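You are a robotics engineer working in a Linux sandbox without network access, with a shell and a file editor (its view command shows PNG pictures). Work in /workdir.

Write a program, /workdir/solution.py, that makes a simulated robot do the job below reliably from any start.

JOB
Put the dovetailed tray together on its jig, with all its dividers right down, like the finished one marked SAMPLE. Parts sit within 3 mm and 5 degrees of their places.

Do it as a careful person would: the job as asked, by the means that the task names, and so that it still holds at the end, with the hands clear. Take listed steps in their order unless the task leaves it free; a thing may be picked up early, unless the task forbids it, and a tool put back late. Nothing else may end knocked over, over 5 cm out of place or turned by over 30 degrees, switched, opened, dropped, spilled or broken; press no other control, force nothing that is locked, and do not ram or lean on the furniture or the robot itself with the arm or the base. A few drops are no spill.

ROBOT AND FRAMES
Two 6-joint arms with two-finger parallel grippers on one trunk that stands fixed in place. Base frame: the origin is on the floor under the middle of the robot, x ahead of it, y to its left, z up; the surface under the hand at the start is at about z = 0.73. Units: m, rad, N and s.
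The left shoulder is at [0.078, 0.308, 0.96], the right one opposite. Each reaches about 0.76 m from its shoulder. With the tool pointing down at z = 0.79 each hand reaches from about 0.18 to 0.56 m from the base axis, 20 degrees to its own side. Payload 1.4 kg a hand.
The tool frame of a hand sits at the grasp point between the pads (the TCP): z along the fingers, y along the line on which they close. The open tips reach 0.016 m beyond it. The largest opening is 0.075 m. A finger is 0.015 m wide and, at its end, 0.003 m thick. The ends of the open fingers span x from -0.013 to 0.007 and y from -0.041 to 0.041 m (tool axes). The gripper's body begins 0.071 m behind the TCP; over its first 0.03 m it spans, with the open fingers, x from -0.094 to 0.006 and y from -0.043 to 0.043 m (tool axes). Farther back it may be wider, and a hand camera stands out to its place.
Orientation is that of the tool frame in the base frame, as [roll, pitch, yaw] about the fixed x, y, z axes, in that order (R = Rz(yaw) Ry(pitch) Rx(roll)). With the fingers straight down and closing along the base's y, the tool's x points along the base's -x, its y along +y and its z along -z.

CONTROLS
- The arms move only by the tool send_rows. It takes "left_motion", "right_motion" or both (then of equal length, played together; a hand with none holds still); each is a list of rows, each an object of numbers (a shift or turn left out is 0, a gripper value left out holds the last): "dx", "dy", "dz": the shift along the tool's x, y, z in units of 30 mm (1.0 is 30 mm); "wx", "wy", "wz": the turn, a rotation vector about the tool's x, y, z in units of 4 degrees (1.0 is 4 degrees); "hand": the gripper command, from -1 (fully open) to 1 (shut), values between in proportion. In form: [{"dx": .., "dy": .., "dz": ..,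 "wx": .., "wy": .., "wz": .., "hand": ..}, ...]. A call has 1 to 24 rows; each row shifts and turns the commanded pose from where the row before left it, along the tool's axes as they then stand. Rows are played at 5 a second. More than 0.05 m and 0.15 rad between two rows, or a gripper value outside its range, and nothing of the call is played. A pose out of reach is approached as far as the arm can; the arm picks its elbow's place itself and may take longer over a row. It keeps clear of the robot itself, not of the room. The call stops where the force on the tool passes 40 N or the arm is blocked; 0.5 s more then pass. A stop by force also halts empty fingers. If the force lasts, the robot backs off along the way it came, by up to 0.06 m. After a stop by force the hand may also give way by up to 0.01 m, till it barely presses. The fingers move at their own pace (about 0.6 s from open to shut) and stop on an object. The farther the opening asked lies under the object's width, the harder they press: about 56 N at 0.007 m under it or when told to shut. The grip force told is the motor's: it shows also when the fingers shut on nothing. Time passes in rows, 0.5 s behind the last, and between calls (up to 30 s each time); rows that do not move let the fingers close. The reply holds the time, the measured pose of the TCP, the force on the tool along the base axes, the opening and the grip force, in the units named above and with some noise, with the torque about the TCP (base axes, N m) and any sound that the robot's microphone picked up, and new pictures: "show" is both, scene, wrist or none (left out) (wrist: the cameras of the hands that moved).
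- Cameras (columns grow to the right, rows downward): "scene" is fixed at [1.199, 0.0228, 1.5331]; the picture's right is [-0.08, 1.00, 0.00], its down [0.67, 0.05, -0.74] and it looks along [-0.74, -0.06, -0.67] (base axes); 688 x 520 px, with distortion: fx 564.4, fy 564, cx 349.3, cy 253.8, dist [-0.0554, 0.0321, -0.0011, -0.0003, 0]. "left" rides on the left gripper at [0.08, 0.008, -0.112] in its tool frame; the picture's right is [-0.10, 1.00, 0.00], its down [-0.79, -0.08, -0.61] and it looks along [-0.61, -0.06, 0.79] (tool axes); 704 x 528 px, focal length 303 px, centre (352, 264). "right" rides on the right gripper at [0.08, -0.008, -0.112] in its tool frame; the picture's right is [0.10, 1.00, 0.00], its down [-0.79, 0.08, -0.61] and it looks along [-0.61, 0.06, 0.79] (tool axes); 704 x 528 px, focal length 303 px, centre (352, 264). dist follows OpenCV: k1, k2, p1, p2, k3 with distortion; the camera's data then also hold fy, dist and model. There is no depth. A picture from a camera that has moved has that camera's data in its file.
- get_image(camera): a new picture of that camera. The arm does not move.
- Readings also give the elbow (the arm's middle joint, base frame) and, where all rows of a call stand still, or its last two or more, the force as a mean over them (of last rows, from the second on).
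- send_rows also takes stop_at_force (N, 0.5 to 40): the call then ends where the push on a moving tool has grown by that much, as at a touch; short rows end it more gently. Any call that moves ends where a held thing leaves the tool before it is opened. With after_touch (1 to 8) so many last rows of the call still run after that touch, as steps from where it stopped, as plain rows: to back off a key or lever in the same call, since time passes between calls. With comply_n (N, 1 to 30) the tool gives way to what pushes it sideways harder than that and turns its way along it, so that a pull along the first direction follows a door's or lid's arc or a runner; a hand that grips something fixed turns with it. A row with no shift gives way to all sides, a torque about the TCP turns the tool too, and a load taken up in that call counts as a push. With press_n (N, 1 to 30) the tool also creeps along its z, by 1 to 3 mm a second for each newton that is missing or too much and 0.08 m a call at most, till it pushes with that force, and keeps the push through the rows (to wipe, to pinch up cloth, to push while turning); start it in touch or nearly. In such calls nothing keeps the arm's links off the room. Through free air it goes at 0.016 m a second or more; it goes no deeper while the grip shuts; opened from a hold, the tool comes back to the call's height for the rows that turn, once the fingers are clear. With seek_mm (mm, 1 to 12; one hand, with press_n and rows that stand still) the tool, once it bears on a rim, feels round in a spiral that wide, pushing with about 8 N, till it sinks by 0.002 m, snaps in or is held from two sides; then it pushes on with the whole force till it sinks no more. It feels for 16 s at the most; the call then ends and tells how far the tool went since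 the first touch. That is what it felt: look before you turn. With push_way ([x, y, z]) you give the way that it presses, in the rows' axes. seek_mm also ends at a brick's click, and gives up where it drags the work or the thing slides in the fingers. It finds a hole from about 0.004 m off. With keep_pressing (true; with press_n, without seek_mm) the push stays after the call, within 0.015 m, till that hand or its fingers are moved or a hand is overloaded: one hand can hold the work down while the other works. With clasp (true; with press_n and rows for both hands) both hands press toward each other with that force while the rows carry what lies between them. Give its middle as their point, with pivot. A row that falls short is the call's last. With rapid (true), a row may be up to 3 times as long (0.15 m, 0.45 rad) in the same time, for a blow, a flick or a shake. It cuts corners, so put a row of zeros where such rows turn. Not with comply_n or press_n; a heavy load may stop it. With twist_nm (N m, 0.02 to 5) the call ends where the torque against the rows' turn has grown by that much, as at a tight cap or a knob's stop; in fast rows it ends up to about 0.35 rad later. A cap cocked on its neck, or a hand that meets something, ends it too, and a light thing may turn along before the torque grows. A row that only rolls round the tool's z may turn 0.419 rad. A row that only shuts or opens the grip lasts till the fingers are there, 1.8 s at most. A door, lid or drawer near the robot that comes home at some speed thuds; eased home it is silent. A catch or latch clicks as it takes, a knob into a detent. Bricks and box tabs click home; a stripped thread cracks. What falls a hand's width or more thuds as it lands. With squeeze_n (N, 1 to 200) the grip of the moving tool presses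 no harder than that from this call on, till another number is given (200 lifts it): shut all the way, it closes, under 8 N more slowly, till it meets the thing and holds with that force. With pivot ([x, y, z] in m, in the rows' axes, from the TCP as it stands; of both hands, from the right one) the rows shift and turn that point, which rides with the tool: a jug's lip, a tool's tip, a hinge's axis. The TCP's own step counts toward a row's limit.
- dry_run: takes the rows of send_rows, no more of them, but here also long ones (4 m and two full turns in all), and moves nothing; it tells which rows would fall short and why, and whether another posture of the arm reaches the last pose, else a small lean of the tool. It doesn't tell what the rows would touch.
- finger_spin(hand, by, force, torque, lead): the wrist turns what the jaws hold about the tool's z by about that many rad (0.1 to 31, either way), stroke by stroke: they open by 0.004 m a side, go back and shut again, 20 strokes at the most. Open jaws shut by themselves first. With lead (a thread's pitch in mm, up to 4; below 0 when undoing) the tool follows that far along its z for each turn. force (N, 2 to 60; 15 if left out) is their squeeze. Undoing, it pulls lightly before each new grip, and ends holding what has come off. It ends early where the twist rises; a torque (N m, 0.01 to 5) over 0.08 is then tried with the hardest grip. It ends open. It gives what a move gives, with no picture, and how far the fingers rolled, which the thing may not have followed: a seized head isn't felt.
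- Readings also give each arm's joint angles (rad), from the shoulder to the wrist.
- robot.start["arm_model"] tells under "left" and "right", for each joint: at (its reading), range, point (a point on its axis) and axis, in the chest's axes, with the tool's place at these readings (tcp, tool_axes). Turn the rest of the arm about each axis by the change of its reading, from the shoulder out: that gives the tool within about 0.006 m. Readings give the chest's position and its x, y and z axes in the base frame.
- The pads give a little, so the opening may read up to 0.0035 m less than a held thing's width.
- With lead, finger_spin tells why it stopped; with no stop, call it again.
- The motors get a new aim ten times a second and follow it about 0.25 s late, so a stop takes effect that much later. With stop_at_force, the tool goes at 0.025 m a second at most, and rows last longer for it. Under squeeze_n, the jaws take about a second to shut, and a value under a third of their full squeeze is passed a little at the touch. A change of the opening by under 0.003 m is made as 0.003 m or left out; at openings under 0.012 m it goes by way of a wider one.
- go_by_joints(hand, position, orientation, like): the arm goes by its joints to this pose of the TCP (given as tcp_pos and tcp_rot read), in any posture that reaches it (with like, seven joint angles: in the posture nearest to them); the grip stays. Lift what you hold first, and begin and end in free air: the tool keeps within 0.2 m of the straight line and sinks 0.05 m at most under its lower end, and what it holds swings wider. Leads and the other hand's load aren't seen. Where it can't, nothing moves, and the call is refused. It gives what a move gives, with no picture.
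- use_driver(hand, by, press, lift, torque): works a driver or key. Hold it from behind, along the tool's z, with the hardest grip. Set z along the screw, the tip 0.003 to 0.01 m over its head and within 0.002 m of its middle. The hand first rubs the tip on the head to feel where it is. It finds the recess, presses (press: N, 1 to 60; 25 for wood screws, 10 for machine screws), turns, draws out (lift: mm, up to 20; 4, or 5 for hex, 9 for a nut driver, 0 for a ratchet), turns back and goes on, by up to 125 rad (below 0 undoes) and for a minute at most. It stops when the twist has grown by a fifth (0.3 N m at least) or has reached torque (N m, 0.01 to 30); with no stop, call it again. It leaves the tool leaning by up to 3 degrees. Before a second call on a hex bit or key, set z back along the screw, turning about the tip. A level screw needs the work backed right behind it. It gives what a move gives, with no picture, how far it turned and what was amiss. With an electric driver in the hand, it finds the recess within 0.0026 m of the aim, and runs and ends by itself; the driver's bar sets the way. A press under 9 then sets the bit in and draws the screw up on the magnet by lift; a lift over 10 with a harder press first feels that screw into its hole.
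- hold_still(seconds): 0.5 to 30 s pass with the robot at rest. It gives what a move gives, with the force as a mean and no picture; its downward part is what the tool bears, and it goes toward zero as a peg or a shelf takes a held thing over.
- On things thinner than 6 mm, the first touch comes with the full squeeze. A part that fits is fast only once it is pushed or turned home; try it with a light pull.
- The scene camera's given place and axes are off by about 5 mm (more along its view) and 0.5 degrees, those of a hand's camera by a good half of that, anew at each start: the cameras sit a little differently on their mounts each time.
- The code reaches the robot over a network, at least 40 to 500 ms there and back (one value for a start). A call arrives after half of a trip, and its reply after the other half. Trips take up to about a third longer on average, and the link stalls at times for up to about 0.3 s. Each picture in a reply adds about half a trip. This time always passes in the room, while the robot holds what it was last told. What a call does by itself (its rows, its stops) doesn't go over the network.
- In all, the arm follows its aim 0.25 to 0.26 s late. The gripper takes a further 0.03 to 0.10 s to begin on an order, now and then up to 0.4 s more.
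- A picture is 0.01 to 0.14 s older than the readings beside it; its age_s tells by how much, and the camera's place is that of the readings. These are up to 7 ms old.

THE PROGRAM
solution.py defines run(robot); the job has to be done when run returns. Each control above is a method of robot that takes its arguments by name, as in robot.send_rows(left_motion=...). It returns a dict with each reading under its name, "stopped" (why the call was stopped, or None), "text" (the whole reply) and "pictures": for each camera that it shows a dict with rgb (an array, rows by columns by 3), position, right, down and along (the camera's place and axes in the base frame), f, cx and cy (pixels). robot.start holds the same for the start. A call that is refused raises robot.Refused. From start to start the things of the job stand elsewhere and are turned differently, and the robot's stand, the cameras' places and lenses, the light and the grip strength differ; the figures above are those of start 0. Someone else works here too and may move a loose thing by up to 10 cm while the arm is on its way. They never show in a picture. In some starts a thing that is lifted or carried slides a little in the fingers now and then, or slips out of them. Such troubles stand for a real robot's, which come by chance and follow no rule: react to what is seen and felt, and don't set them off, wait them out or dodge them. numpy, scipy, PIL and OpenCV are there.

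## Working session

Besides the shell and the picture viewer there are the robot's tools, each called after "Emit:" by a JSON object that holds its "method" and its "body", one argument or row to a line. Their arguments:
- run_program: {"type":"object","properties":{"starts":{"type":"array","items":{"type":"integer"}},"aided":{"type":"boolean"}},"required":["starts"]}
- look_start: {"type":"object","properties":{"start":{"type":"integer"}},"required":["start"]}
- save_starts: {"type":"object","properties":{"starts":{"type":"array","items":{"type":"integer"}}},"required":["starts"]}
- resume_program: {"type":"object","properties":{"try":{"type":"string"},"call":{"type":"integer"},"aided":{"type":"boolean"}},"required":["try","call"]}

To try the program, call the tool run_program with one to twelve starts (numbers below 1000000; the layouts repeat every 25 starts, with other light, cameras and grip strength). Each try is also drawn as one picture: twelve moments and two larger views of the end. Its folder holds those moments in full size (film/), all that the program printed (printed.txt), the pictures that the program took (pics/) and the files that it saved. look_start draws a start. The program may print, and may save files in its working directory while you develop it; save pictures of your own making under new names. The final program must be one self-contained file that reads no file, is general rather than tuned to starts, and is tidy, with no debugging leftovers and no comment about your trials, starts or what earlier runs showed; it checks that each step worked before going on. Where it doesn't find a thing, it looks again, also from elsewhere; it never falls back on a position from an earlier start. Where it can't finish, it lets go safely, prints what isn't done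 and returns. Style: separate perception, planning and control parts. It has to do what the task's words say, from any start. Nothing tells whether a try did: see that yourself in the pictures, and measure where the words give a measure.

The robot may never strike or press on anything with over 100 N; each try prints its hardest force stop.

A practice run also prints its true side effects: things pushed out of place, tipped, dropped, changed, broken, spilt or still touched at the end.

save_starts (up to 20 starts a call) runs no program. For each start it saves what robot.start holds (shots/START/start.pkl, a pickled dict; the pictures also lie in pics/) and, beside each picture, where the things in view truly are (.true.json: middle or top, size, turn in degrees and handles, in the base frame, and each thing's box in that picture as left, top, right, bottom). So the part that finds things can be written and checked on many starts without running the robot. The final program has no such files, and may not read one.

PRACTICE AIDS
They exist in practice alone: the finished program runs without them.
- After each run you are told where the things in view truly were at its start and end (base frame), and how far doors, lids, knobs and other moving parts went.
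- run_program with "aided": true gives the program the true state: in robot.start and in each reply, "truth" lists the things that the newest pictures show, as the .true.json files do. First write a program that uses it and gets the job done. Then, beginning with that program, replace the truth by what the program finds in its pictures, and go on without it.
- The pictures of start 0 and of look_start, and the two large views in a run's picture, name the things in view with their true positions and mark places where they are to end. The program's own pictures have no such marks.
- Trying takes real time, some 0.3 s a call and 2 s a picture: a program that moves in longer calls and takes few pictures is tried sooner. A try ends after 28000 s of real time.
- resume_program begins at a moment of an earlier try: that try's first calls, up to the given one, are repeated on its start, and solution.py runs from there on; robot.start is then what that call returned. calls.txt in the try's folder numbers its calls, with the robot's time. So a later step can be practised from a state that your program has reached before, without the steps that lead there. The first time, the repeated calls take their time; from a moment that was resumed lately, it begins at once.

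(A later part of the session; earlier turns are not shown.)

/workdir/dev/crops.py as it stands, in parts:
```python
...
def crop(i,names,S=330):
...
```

```bash
cd /workdir; ls runs/004_start3 runs/004_start3/pics | head -80; head -130 runs/004_start3/printed.txt | cut -c1-600; grep -A1 '^cmd' runs/004_start3/printed.txt | grep -v '^--'; head -8 runs/004_start3/calls.txt
```

```text
runs/004_start3:
calls.txt
film
film.png
log.pkl
pics
printed.txt
solution.py

runs/004_start3/pics:
000_left.json
000_left.png
000_right.json
000_right.png
000_scene.json
000_scene.png
051_left.json
051_left.png
052_left.json
052_left.png
054_left.json
054_left.png
055_left.json
055_left.png
059_left.json
059_left.png
060_left.json
060_left.png
061_left.json
061_left.png
063_left.json
063_left.png
064_left.json
064_left.png
069_right.json
069_right.png
070_right.json
070_right.png
071_right.json
071_right.png
073_right.json
073_right.png
075_right.json
075_right.png
076_right.json
076_right.png
/workdir/runs/004_start3 ['.link', 'solution.py', 'printed.txt', 'pics'] True
['Refused', 'start']
0.9 [0.2701, 0.4577, 0.9628] [3.135, -0.008, -3.129] [-0.2, -1.0, 0.2] None
1.8 [0.2701, 0.4577, 0.9628] [3.135, -0.008, -3.129] [0.4, 0.2, 0.5] None
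clock: 1.8
left_tcp_pos: [0.2701, 0.4577, 0.9628]
left_tcp_rot: [3.135, -0.008, -3.129]
left_wrist_force: [0.4, 0.2, 0.5]
left_mean force: [-0.06, -0.2, -0.05]
left_torque: [0.06, 0.01, 0.0]
left_grip_width: 0.075
left_finger_force: 0.0
left_joint angles: [-0.552, 0.108, 0.0, 1.78, 1.257, 1.581, -0.539]
left_elbow: [0.1009, 0.325, 1.222]
right_tcp_pos: [0.2573, -0.4695, 0.9618]
right_tcp_rot: [3.138, -0.005, 3.131]
right_wrist_force: [0.8, 0.0, 0.0]
right_mean force: [0.24, 0.22, -0.08]
right_torque: [0.01, 0.0, 0.0]
right_grip_width: 0.075
right_finger_force: 0.0
right_joint angles: [-0.614, 0.096, 0.0, 1.798, 1.255, 1.571, -0.604]
right_elbow: [0.097, -0.3259, 1.2228]
left joints allow a turn about the tool's z of: [1.571, -2.793]
chest position: [0.0001, 0.0001, 0.9599]
chest axes: [[1.0, 0.0, 0.0], [0.0, 1.0, 0.0], [0.0, 0.0, 1.0]]
dict_keys(['stopped', 'text', 'clock', 'left_tcp_pos', 'left_tcp_rot', 'left_wrist_force', 'left_mean force', 'left_torque', 'left_grip_width', 'left_finger_force', 'left_joint angles', 'left_elbow', 'right_tcp_pos', 'right_tcp_rot', 'right_wrist_force', 'right_mean force', 'right_torque', 'right_grip_width', 'right_finger_force', 'right_joint angles', 'right_elbow', "left joints allow a turn about the tool's z of", 'chest position', 'chest axes', 'truth', 'pictures'])
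{'stopped': None, 'text': 'left hand would fall short: row 1 (row 1: joint 4 at its end (1 is at the shoulder); short by 0.281 m and 0.0 rad; no clear posture reaches the last pose from here)', 'left hand would fall short': 'row 1 (row 1: joint 4 at its end (1 is at the shoulder); short by 0.281 m and 0.0 rad; no clear posture reaches the last pose from here)', 'truth': [{'name': 'tray side', 'centre': [0.51, 0.345, 0.78], 'size': [0.24, 0.014, 0.056], 'yaw': 0.0, 'tilt': 0, 'foot_top_z': [0.752, 0.808]}, {'name': 'tray side', 'centre': [0.51, 0.295, 0.78], 'size': [0.24, 0.014, 0.056], 'yaw':
{'stopped': None, 'text': 'every row is in reach', 'every row is in reach': '', 'truth': [{'name': 'tray side', 'centre': [0.51, 0.345, 0.78], 'size': [0.24, 0.014, 0.056], 'yaw': 0.0, 'tilt': 0, 'foot_top_z': [0.752, 0.808]}, {'name': 'tray side', 'centre': [0.51, 0.295, 0.78], 'size': [0.24, 0.014, 0.056], 'yaw': 0.0, 'tilt': 0, 'foot_top_z': [0.752, 0.808]}, {'name': 'tray end', 'centre': [0.48, -0.311, 0.784], 'size': [0.014, 0.142, 0.048], 'yaw': -90.0, 'tilt': 0, 'foot_top_z': [0.76, 0.808]}, {'name': 'tray end', 'centre': [0.48, -0.356, 0.784], 'size': [0.014, 0.142, 0.048], 'yaw': -90.
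clock: 3.5
left_tcp_pos: [0.3965, 0.2687, 0.8666]
left_tcp_rot: [3.14, 0.159, 3.091]
left_wrist_force: [-0.5, -1.0, 2.3]
left_torque: [0.0, 0.08, -0.07]
left_grip_width: 0.075
left_finger_force: 0.1
left_joint angles: [0.091, 0.351, 0.0, 1.857, 0.775, 1.578, 0.04]
left_elbow: [0.1701, 0.29, 1.2079]
right_tcp_pos: [0.2572, -0.4696, 0.9618]
right_tcp_rot: [3.138, -0.005, 3.131]
right_wrist_force: [0.5, -0.5, -0.4]
right_torque: [-0.04, 0.03, 0.02]
right_grip_width: 0.075
right_finger_force: 0.2
right_joint angles: [-0.614, 0.096, 0.0, 1.798, 1.255, 1.571, -0.604]
right_elbow: [0.097, -0.3259, 1.2228]
chest position: [0.0001, 0.0001, 0.9599]
chest axes: [[1.0, -0.0001, 0.0], [0.0001, 1.0, 0.0], [0.0, 0.0, 1.0]]
cmd [0.4  0.27 0.86] [3.14159265 0.17453293 3.14159265]
dx
4.4 [0.4005, 0.2673, 0.8646] [-3.136, 0.18, 3.126] [2.8, -0.8, 1.9] None
5.3 [0.3987, 0.2673, 0.863] [-3.136, 0.175, 3.126] [3.1, -0.8, 2.2] None
6.3 [0.3985, 0.2673, 0.8627] [-3.136, 0.175, 3.128] [3.1, -0.5, 2.4] None
7.2 [0.3977, 0.2676, 0.8619] [-3.136, 0.173, 3.128] [4.0, -0.6, 0.5] None
8.1 [0.3965, 0.2677, 0.8609] [-3.136, 0.171, 3.128] [3.5, -0.7, 2.0] None
9.0 [0.3962, 0.2677, 0.8606] [-3.137, 0.169, 3.128] [4.8, -1.3, 0.1] None
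9.9 [0.3962, 0.2677, 0.8606] [-3.137, 0.169, 3.128] [4.6, 0.1, 1.1] None
10.9 [0.3962, 0.2678, 0.8606] [-3.137, 0.169, 3.128] [2.8, -0.9, -0.2] None
11.8 [0.3962, 0.268, 0.8606] [-3.137, 0.169, 3.128] [1.2, -1.3, 0.8] None
12.7 [0.3963, 0.2682, 0.8606] [-3.137, 0.169, 3.128] [-1.4, -0.9, -0.2] None
13.8 [0.3964, 0.2685, 0.8604] [-3.136, 0.169, 3.13] [-2.8, -0.9, -0.8] None
14.7 [0.3965, 0.2686, 0.8603] [-3.136, 0.169, 3.13] [-4.4, -1.4, -0.9] None
dy
15.7 [0.3965, 0.2688, 0.8604] [-3.136, 0.169, 3.13] [-4.8, -0.5, -1.0] None
16.6 [0.3965, 0.2698, 0.8604] [-3.136, 0.169, 3.133] [-4.4, -1.1, -0.2] None
17.5 [0.3964, 0.271, 0.8603] [-3.136, 0.169, 3.136] [-4.9, 0.1, -0.2] None
18.4 [0.3964, 0.2712, 0.8603] [-3.136, 0.169, 3.136] [-4.5, -0.5, -0.3] None
19.3 [0.3967, 0.2724, 0.8605] [-3.137, 0.169, 3.14] [-3.2, 0.1, 0.4] None
20.2 [0.3966, 0.2741, 0.8604] [-3.136, 0.169, -3.14] [-3.1, -1.6, -0.5] None
21.1 [0.3966, 0.2739, 0.8604] [-3.136, 0.169, -3.14] [-3.0, -0.4, -1.5] None
22.1 [0.3966, 0.2737, 0.8604] [-3.136, 0.169, -3.14] [-2.5, 0.8, -0.6] None
23.0 [0.3967, 0.2724, 0.8605] [-3.137, 0.169, 3.14] [-4.7, 0.3, -0.8] None
23.9 [0.3967, 0.272, 0.8606] [-3.137, 0.169, 3.14] [-4.9, 0.2, -1.3] None
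24.9 [0.3967, 0.272, 0.8606] [-3.137, 0.169, 3.14] [-2.7, 1.1, -0.1] None
25.9 [0.3965, 0.2714, 0.8607] [-3.137, 0.169, 3.138] [-2.9, 1.5, -0.6] None
dz
26.8 [0.3966, 0.2709, 0.8603] [-3.137, 0.169, 3.138] [-2.3, 0.9, -0.2] None
27.7 [0.3967, 0.271, 0.8602] [-3.137, 0.169, 3.138] [-4.2, 1.6, 1.3] None
28.6 [0.3971, 0.271, 0.8602] [-3.136, 0.171, 3.138] [-2.9, 1.3, 0.6] None
29.5 [0.3979, 0.2709, 0.8603] [-3.136, 0.175, 3.138] [-3.3, 1.4, 1.2] None
30.5 [0.3985, 0.2708, 0.8602] [-3.135, 0.176, 3.138] [-3.0, 1.0, 1.5] None
31.4 [0.3987, 0.2708, 0.8602] [-3.135, 0.178, 3.138] [-3.1, 1.9, 1.4] None
32.3 [0.3987, 0.2708, 0.8602] [-3.135, 0.178, 3.138] [-3.6, 1.3, 1.3] None
33.2 [0.3987, 0.2708, 0.8603] [-3.135, 0.178, 3.138] [-4.0, 1.1, 1.2] None
34.2 [0.3987, 0.2708, 0.8603] [-3.135, 0.178, 3.138] [-3.7, 1.3, 1.0] None
35.1 [0.3987, 0.2708, 0.8603] [-3.135, 0.178, 3.138] [-4.9, 1.2, 0.3] None
36.0 [0.3987, 0.271, 0.8604] [-3.135, 0.178, 3.138] [-2.9, 0.7, -1.3] None
36.9 [0.3987, 0.2709, 0.8604] [-3.135, 0.178, 3.138] [-2.3, 0.8, -0.3] None
39.6 [0.3987, 0.2709, 0.8604] [-3.135, 0.178, 3.138] [-3.7, 1.4, 0.2] None
42.3 [0.3987, 0.2709, 0.8604] [-3.135, 0.178, 3.138] [-4.1, 1.6, -0.4] None
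cmd [0.5   0.295 0.85 ] [3.142 0.175 3.142]
44.2 [0.5002, 0.2937, 0.8551] [3.14, 0.194, -3.135] [-11.2, 0.0, -0.8] None
clock: 44.2
left_tcp_pos: [0.5002, 0.2937, 0.8551]
left_tcp_rot: [3.14, 0.194, -3.135]
left_wrist_force: [-11.2, 0.0, -0.8]
left_mean force: [-9.37, -0.4, -0.59]
left_torque: [0.01, -0.08, 0.1]
left_grip_width: 0.075
left_finger_force: 0.1
left_joint angles: [0.016, 0.712, 0.0, 1.34, 0.895, 1.578, 0.021]
left_elbow: [0.2531, 0.297, 1.1599]
right_tcp_pos: [0.2572, -0.4695, 0.9618]
right_tcp_rot: [3.138, -0.005, 3.131]
right_wrist_force: [0.0, 0.6, 0.0]
right_mean force: [0.05, -0.02, 0.16]
right_torque: [0.02, 0.01, 0.02]
right_grip_width: 0.075
right_finger_force: 0.0
right_joint angles: [-0.614, 0.096, 0.0, 1.798, 1.255, 1.571, -0.604]
right_elbow: [0.097, -0.3259, 1.2228]
left joints allow a turn about the tool's z of: [2.094, -2.094]
chest position: [0.0001, 0.0001, 0.9599]
chest axes: [[1.0, 0.0, 0.0], [0.0, 1.0, 0.0], [0.0, 0.0, 1.0]]
cmd [0.5  0.22 0.85] [3.142 0.175 3.142]
46.0 [0.5001, 0.2174, 0.8559] [-3.128, 0.19, 3.131] [-11.7, 2.2, -1.6] None
clock: 46.0
left_tcp_pos: [0.5001, 0.2174, 0.8559]
left_tcp_rot: [-3.128, 0.19, 3.131]
left_wrist_force: [-11.7, 2.2, -1.6]
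left_mean force: [-11.2, 1.82, -0.92]
left_torque: [-0.06, -0.12, -0.08]
left_grip_width: 0.075
left_finger_force: 0.1
left_joint angles: [0.176, 0.744, 0.0, 1.283, 0.925, 1.588, 0.162]
left_elbow: [0.2561, 0.265, 1.154]
right_tcp_pos: [0.2572, -0.4696, 0.9618]
right_tcp_rot: [3.138, -0.005, 3.131]
right_wrist_force: [0.5, -0.1, 1.7]
right_mean force: [-0.16, -0.08, 0.16]
cmd [0.4  0.27 0.86] [3.14159265 0.17453293 3.14159265]
dx
cmd [0.5   0.295 0.85 ] [3.142 0.175 3.142]
44.2 [0.5002, 0.2937, 0.8551] [3.14, 0.194, -3.135] [-11.2, 0.0, -0.8] None
cmd [0.5  0.22 0.85] [3.142 0.175 3.142]
46.0 [0.5001, 0.2174, 0.8559] [-3.128, 0.19, 3.131] [-11.7, 2.2, -1.6] None
cmd [0.46 0.36 0.85] [3.142 0.    2.094]
49.1 [0.4602, 0.3562, 0.8417] [-3.133, -0.002, 2.105] [9.9, 0.4, -1.6] None
cmd [0.46 0.22 0.85] [-3.142  0.     1.571]
51.3 [0.4551, 0.2204, 0.8414] [-3.119, 0.002, 1.581] [-1.8, 0.1, -1.4] None
cmd [0.46 0.28 0.85] [-3.142  0.    -1.745]
58.3 [0.4586, 0.2779, 0.8428] [3.114, -0.012, -1.763] [10.1, -0.5, -0.8] None
cmd [0.46 0.1  0.84] [3.142 0.175 3.142]
62.0 [0.4546, 0.1012, 0.8458] [-3.131, 0.168, -3.131] [-8.9, 5.3, 0.5] None
cmd [0.42 0.06 0.81] [-3.142  0.     1.571]
66.0 [0.4286, 0.0577, 0.8219] [3.107, 0.019, 1.585] [-0.6, 1.5, 1.8] None
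cmd [0.5  0.1  0.95] [3.142 0.611 2.793]
69.6 [0.4988, 0.097, 0.9437] [3.142, 0.586, 2.773] [8.0, -5.0, 1.8] None
cmd [0.62 0.1  0.9 ] [3.142 0.785 2.793]
71.8 [0.611, 0.1025, 0.9037] [3.141, 0.769, 2.803] [-11.2, 3.1, -1.4] None
cmd [0.35 0.35 0.95] [3.142 0.    3.142]
75.7 [0.3542, 0.3461, 0.9451] [-3.133, 0.003, -3.133] [5.9, 0.0, 0.3] None
cmd [ 0.48 -0.32  0.85] [3.142 0.175 3.142]
78.9 [0.4778, -0.3183, 0.8558] [-3.131, 0.19, 3.136] [-9.8, 1.4, -0.4] None
cmd [ 0.48 -0.2   0.85] [3.142 0.175 3.142]
80.9 [0.4772, -0.2009, 0.8567] [3.129, 0.187, -3.133] [-9.6, -3.3, 0.2] None
cmd [ 0.46 -0.36  0.84] [-3.142  0.    -1.745]
84.6 [0.4599, -0.3534, 0.8314] [3.127, 0.009, -1.749] [3.4, 1.2, -2.0] None
cmd [ 0.46 -0.18  0.84] [-3.142  0.     1.92 ]
90.2 [0.4562, -0.1809, 0.8309] [-3.112, -0.014, 1.929] [9.3, 1.3, -2.2] None
cmd [ 0.46 -0.08  0.84] [3.142 0.175 3.142]
93.6 [0.4546, -0.083, 0.8455] [3.133, 0.168, 3.131] [-8.5, -5.0, 0.4] None
cmd [0.42 0.   0.86] [-3.142  0.    -2.793]
95.7 [0.4234, -0.0022, 0.8664] [-3.141, 0.021, -2.806] [-7.0, -6.0, -1.3] None
1 0.9 s send_rows
2 1.8 s send_rows
3 2.0 s dry_run
4 2.2 s dry_run
5 3.5 s go_by_joints
6 4.4 s send_rows
7 5.3 s send_rows
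8 6.3 s send_rows
```

View /workdir/runs/004_start3/film.png

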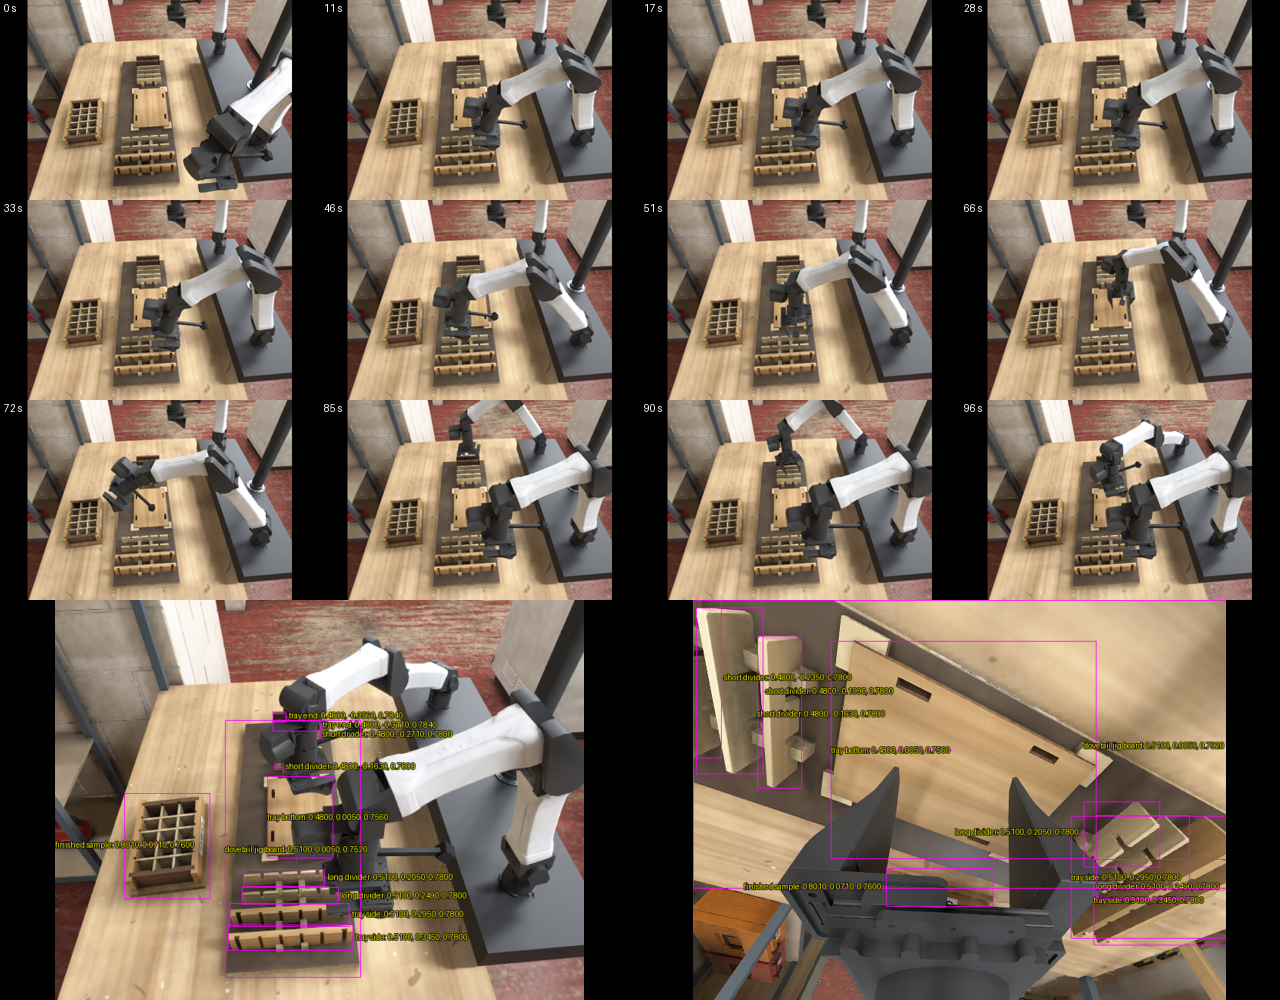

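```bash
cd /workdir; cat > dev/mont.py <<'E'
import sys
from PIL import Image, ImageDraw
def mont(files,out,cols=3,scale=1.0):
    ims=[Image.open(f).convert('RGB') if isinstance(f,str) else Image.fromarray(f) for f in files]
    W=int(max(i.width for i in ims)*scale);H=int(max(i.height for i in ims)*scale)
    rows=(len(ims)+cols-1)//cols
    M=Image.new('RGB',(W*cols,H*rows))
    for k,(i,f) in enumerate(zip(ims,files)):
        i=i.resize((int(i.width*scale),int(i.height*scale)),Image.LANCZOS)
        if isinstance(f,str): ImageDraw.Draw(i).text((3,3),f.split('/')[-1],fill=(255,0,0))
        M.paste(i,((k%cols)*W,(k//cols)*H))
    M.save(out)
if __name__=='__main__':
    mont(sys.argv[4:],sys.argv[1],int(sys.argv[2]),float(sys.argv[3]))
E
P=runs/004_start3/pics; python3 dev/mont.py pics/a.png 3 0.95 $P/05*left.png $P/06*left.png;  python3 dev/mont.py pics/b.png 3 0.95 $P/069_right.png $P/07*right.png
```

```text
(no output)
```

View /workdir/pics/a.png

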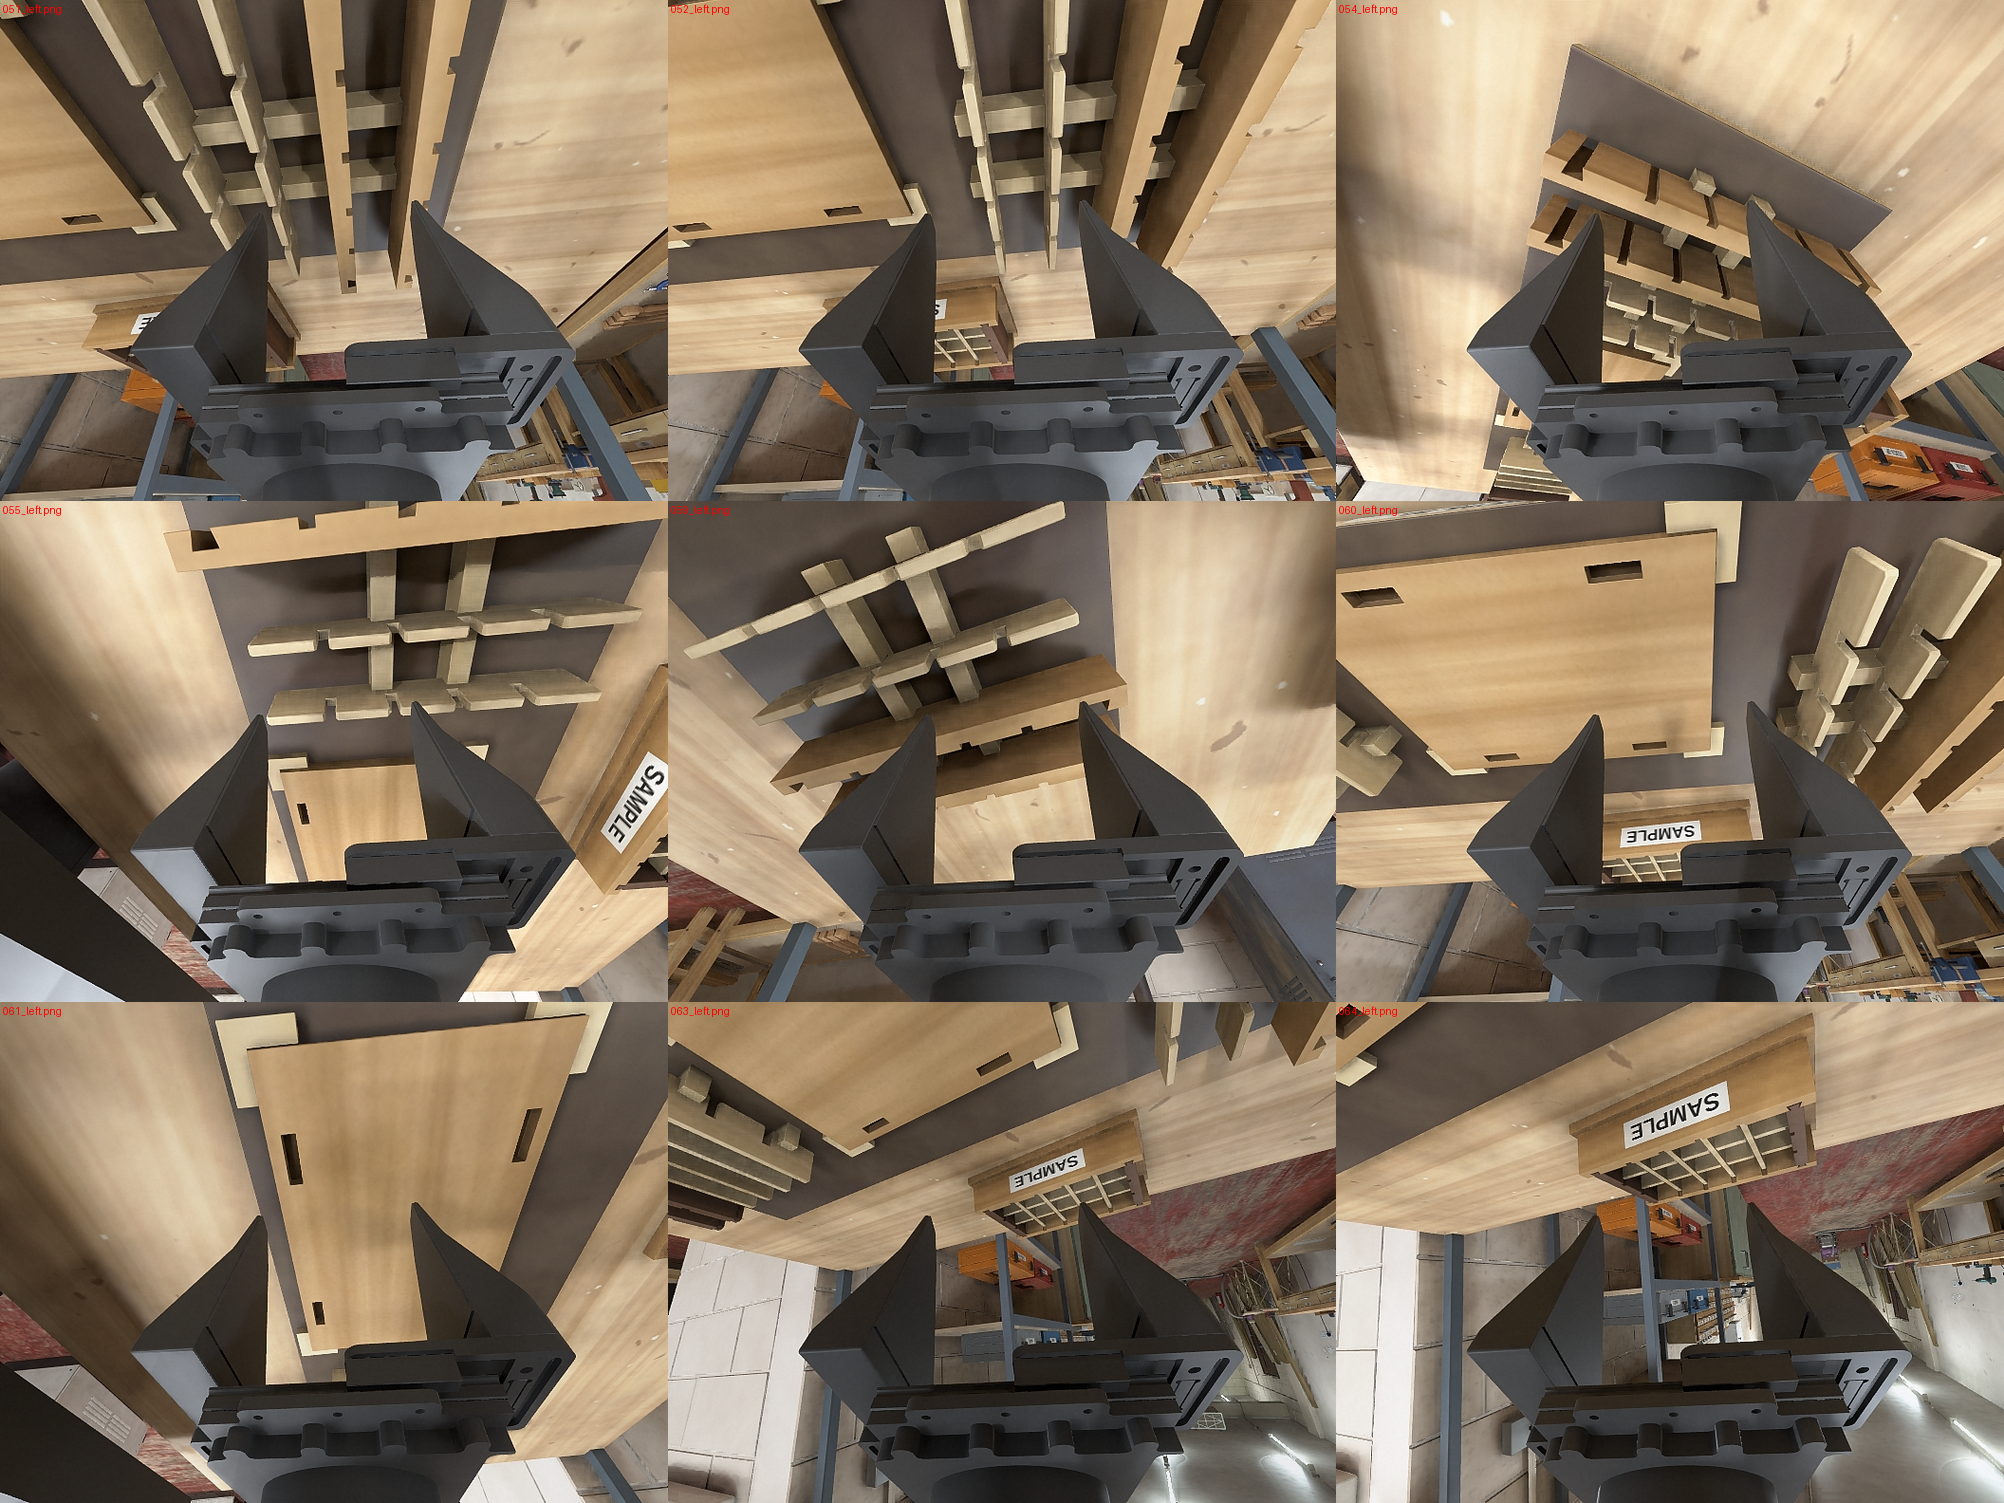

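View /workdir/pics/b.png

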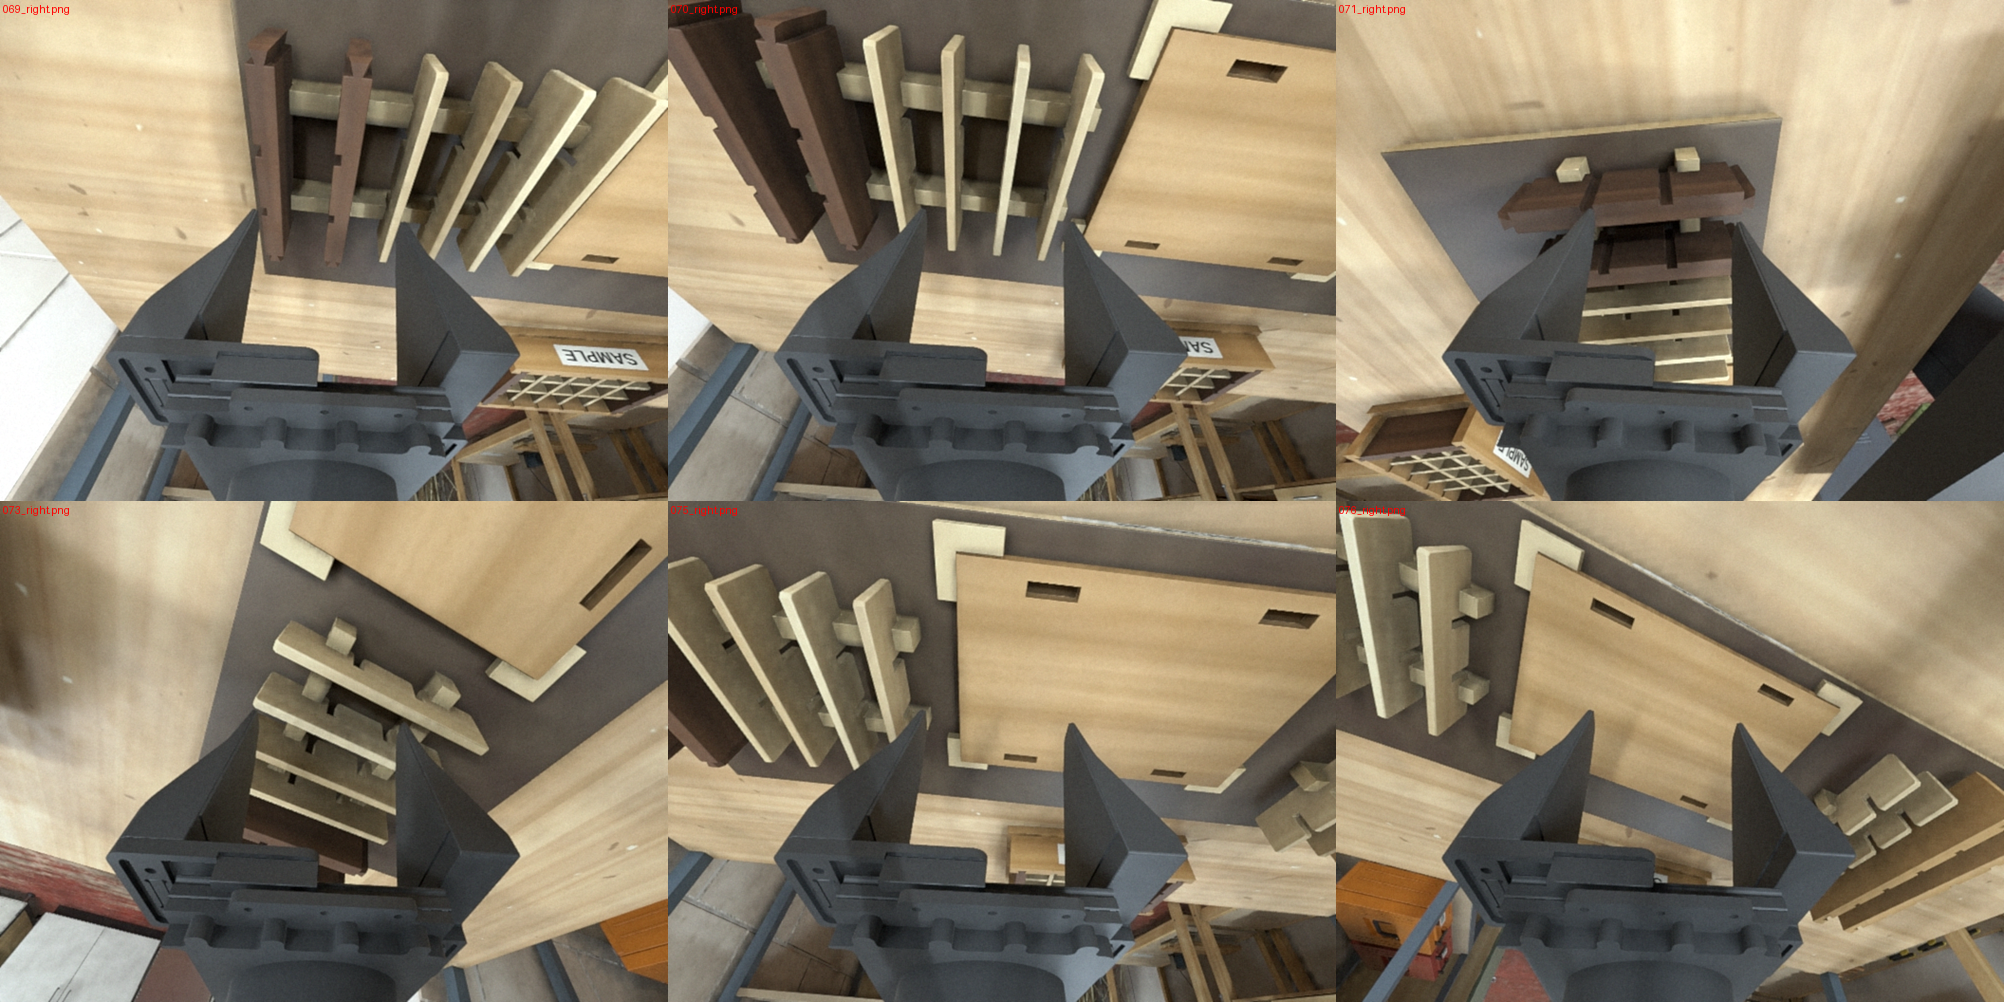

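```bash
cd /workdir; cat > dev/zoom.py <<'E'
import sys
from PIL import Image
import numpy as np
def zoom(f,box,s,g=0.7,rot=0):
    im=(Image.open(f) if isinstance(f,str) else Image.fromarray(f)).convert('RGB').crop(box)
    im=im.resize((int(im.width*s),int(im.height*s)),Image.BICUBIC)
    if rot: im=im.rotate(rot,expand=True)
    return (255*(np.array(im)/255.)**g).astype('uint8')
E
python3 -c "
import sys; sys.path.insert(0,'dev')
from zoom import *; from mont import mont
P='runs/004_start3/pics/'
mont([zoom(P+'069_right.png',(240,20,480,200),3.3,0.6),zoom(P+'070_right.png',(40,0,280,180),3.3,0.6),zoom(P+'055_left.png',(160,0,400,180),3.3),zoom(P+'060_left.png',(464,20,704,200),3.3),zoom('shots/9/pics/000_right.png',(560,200,704,308),5.5,1,180),zoom('shots/0/pics/000_right.png',(510,240,654,348),5.5,1,180)],'pics/a.png',2)
"
```

```text
(no output)
```

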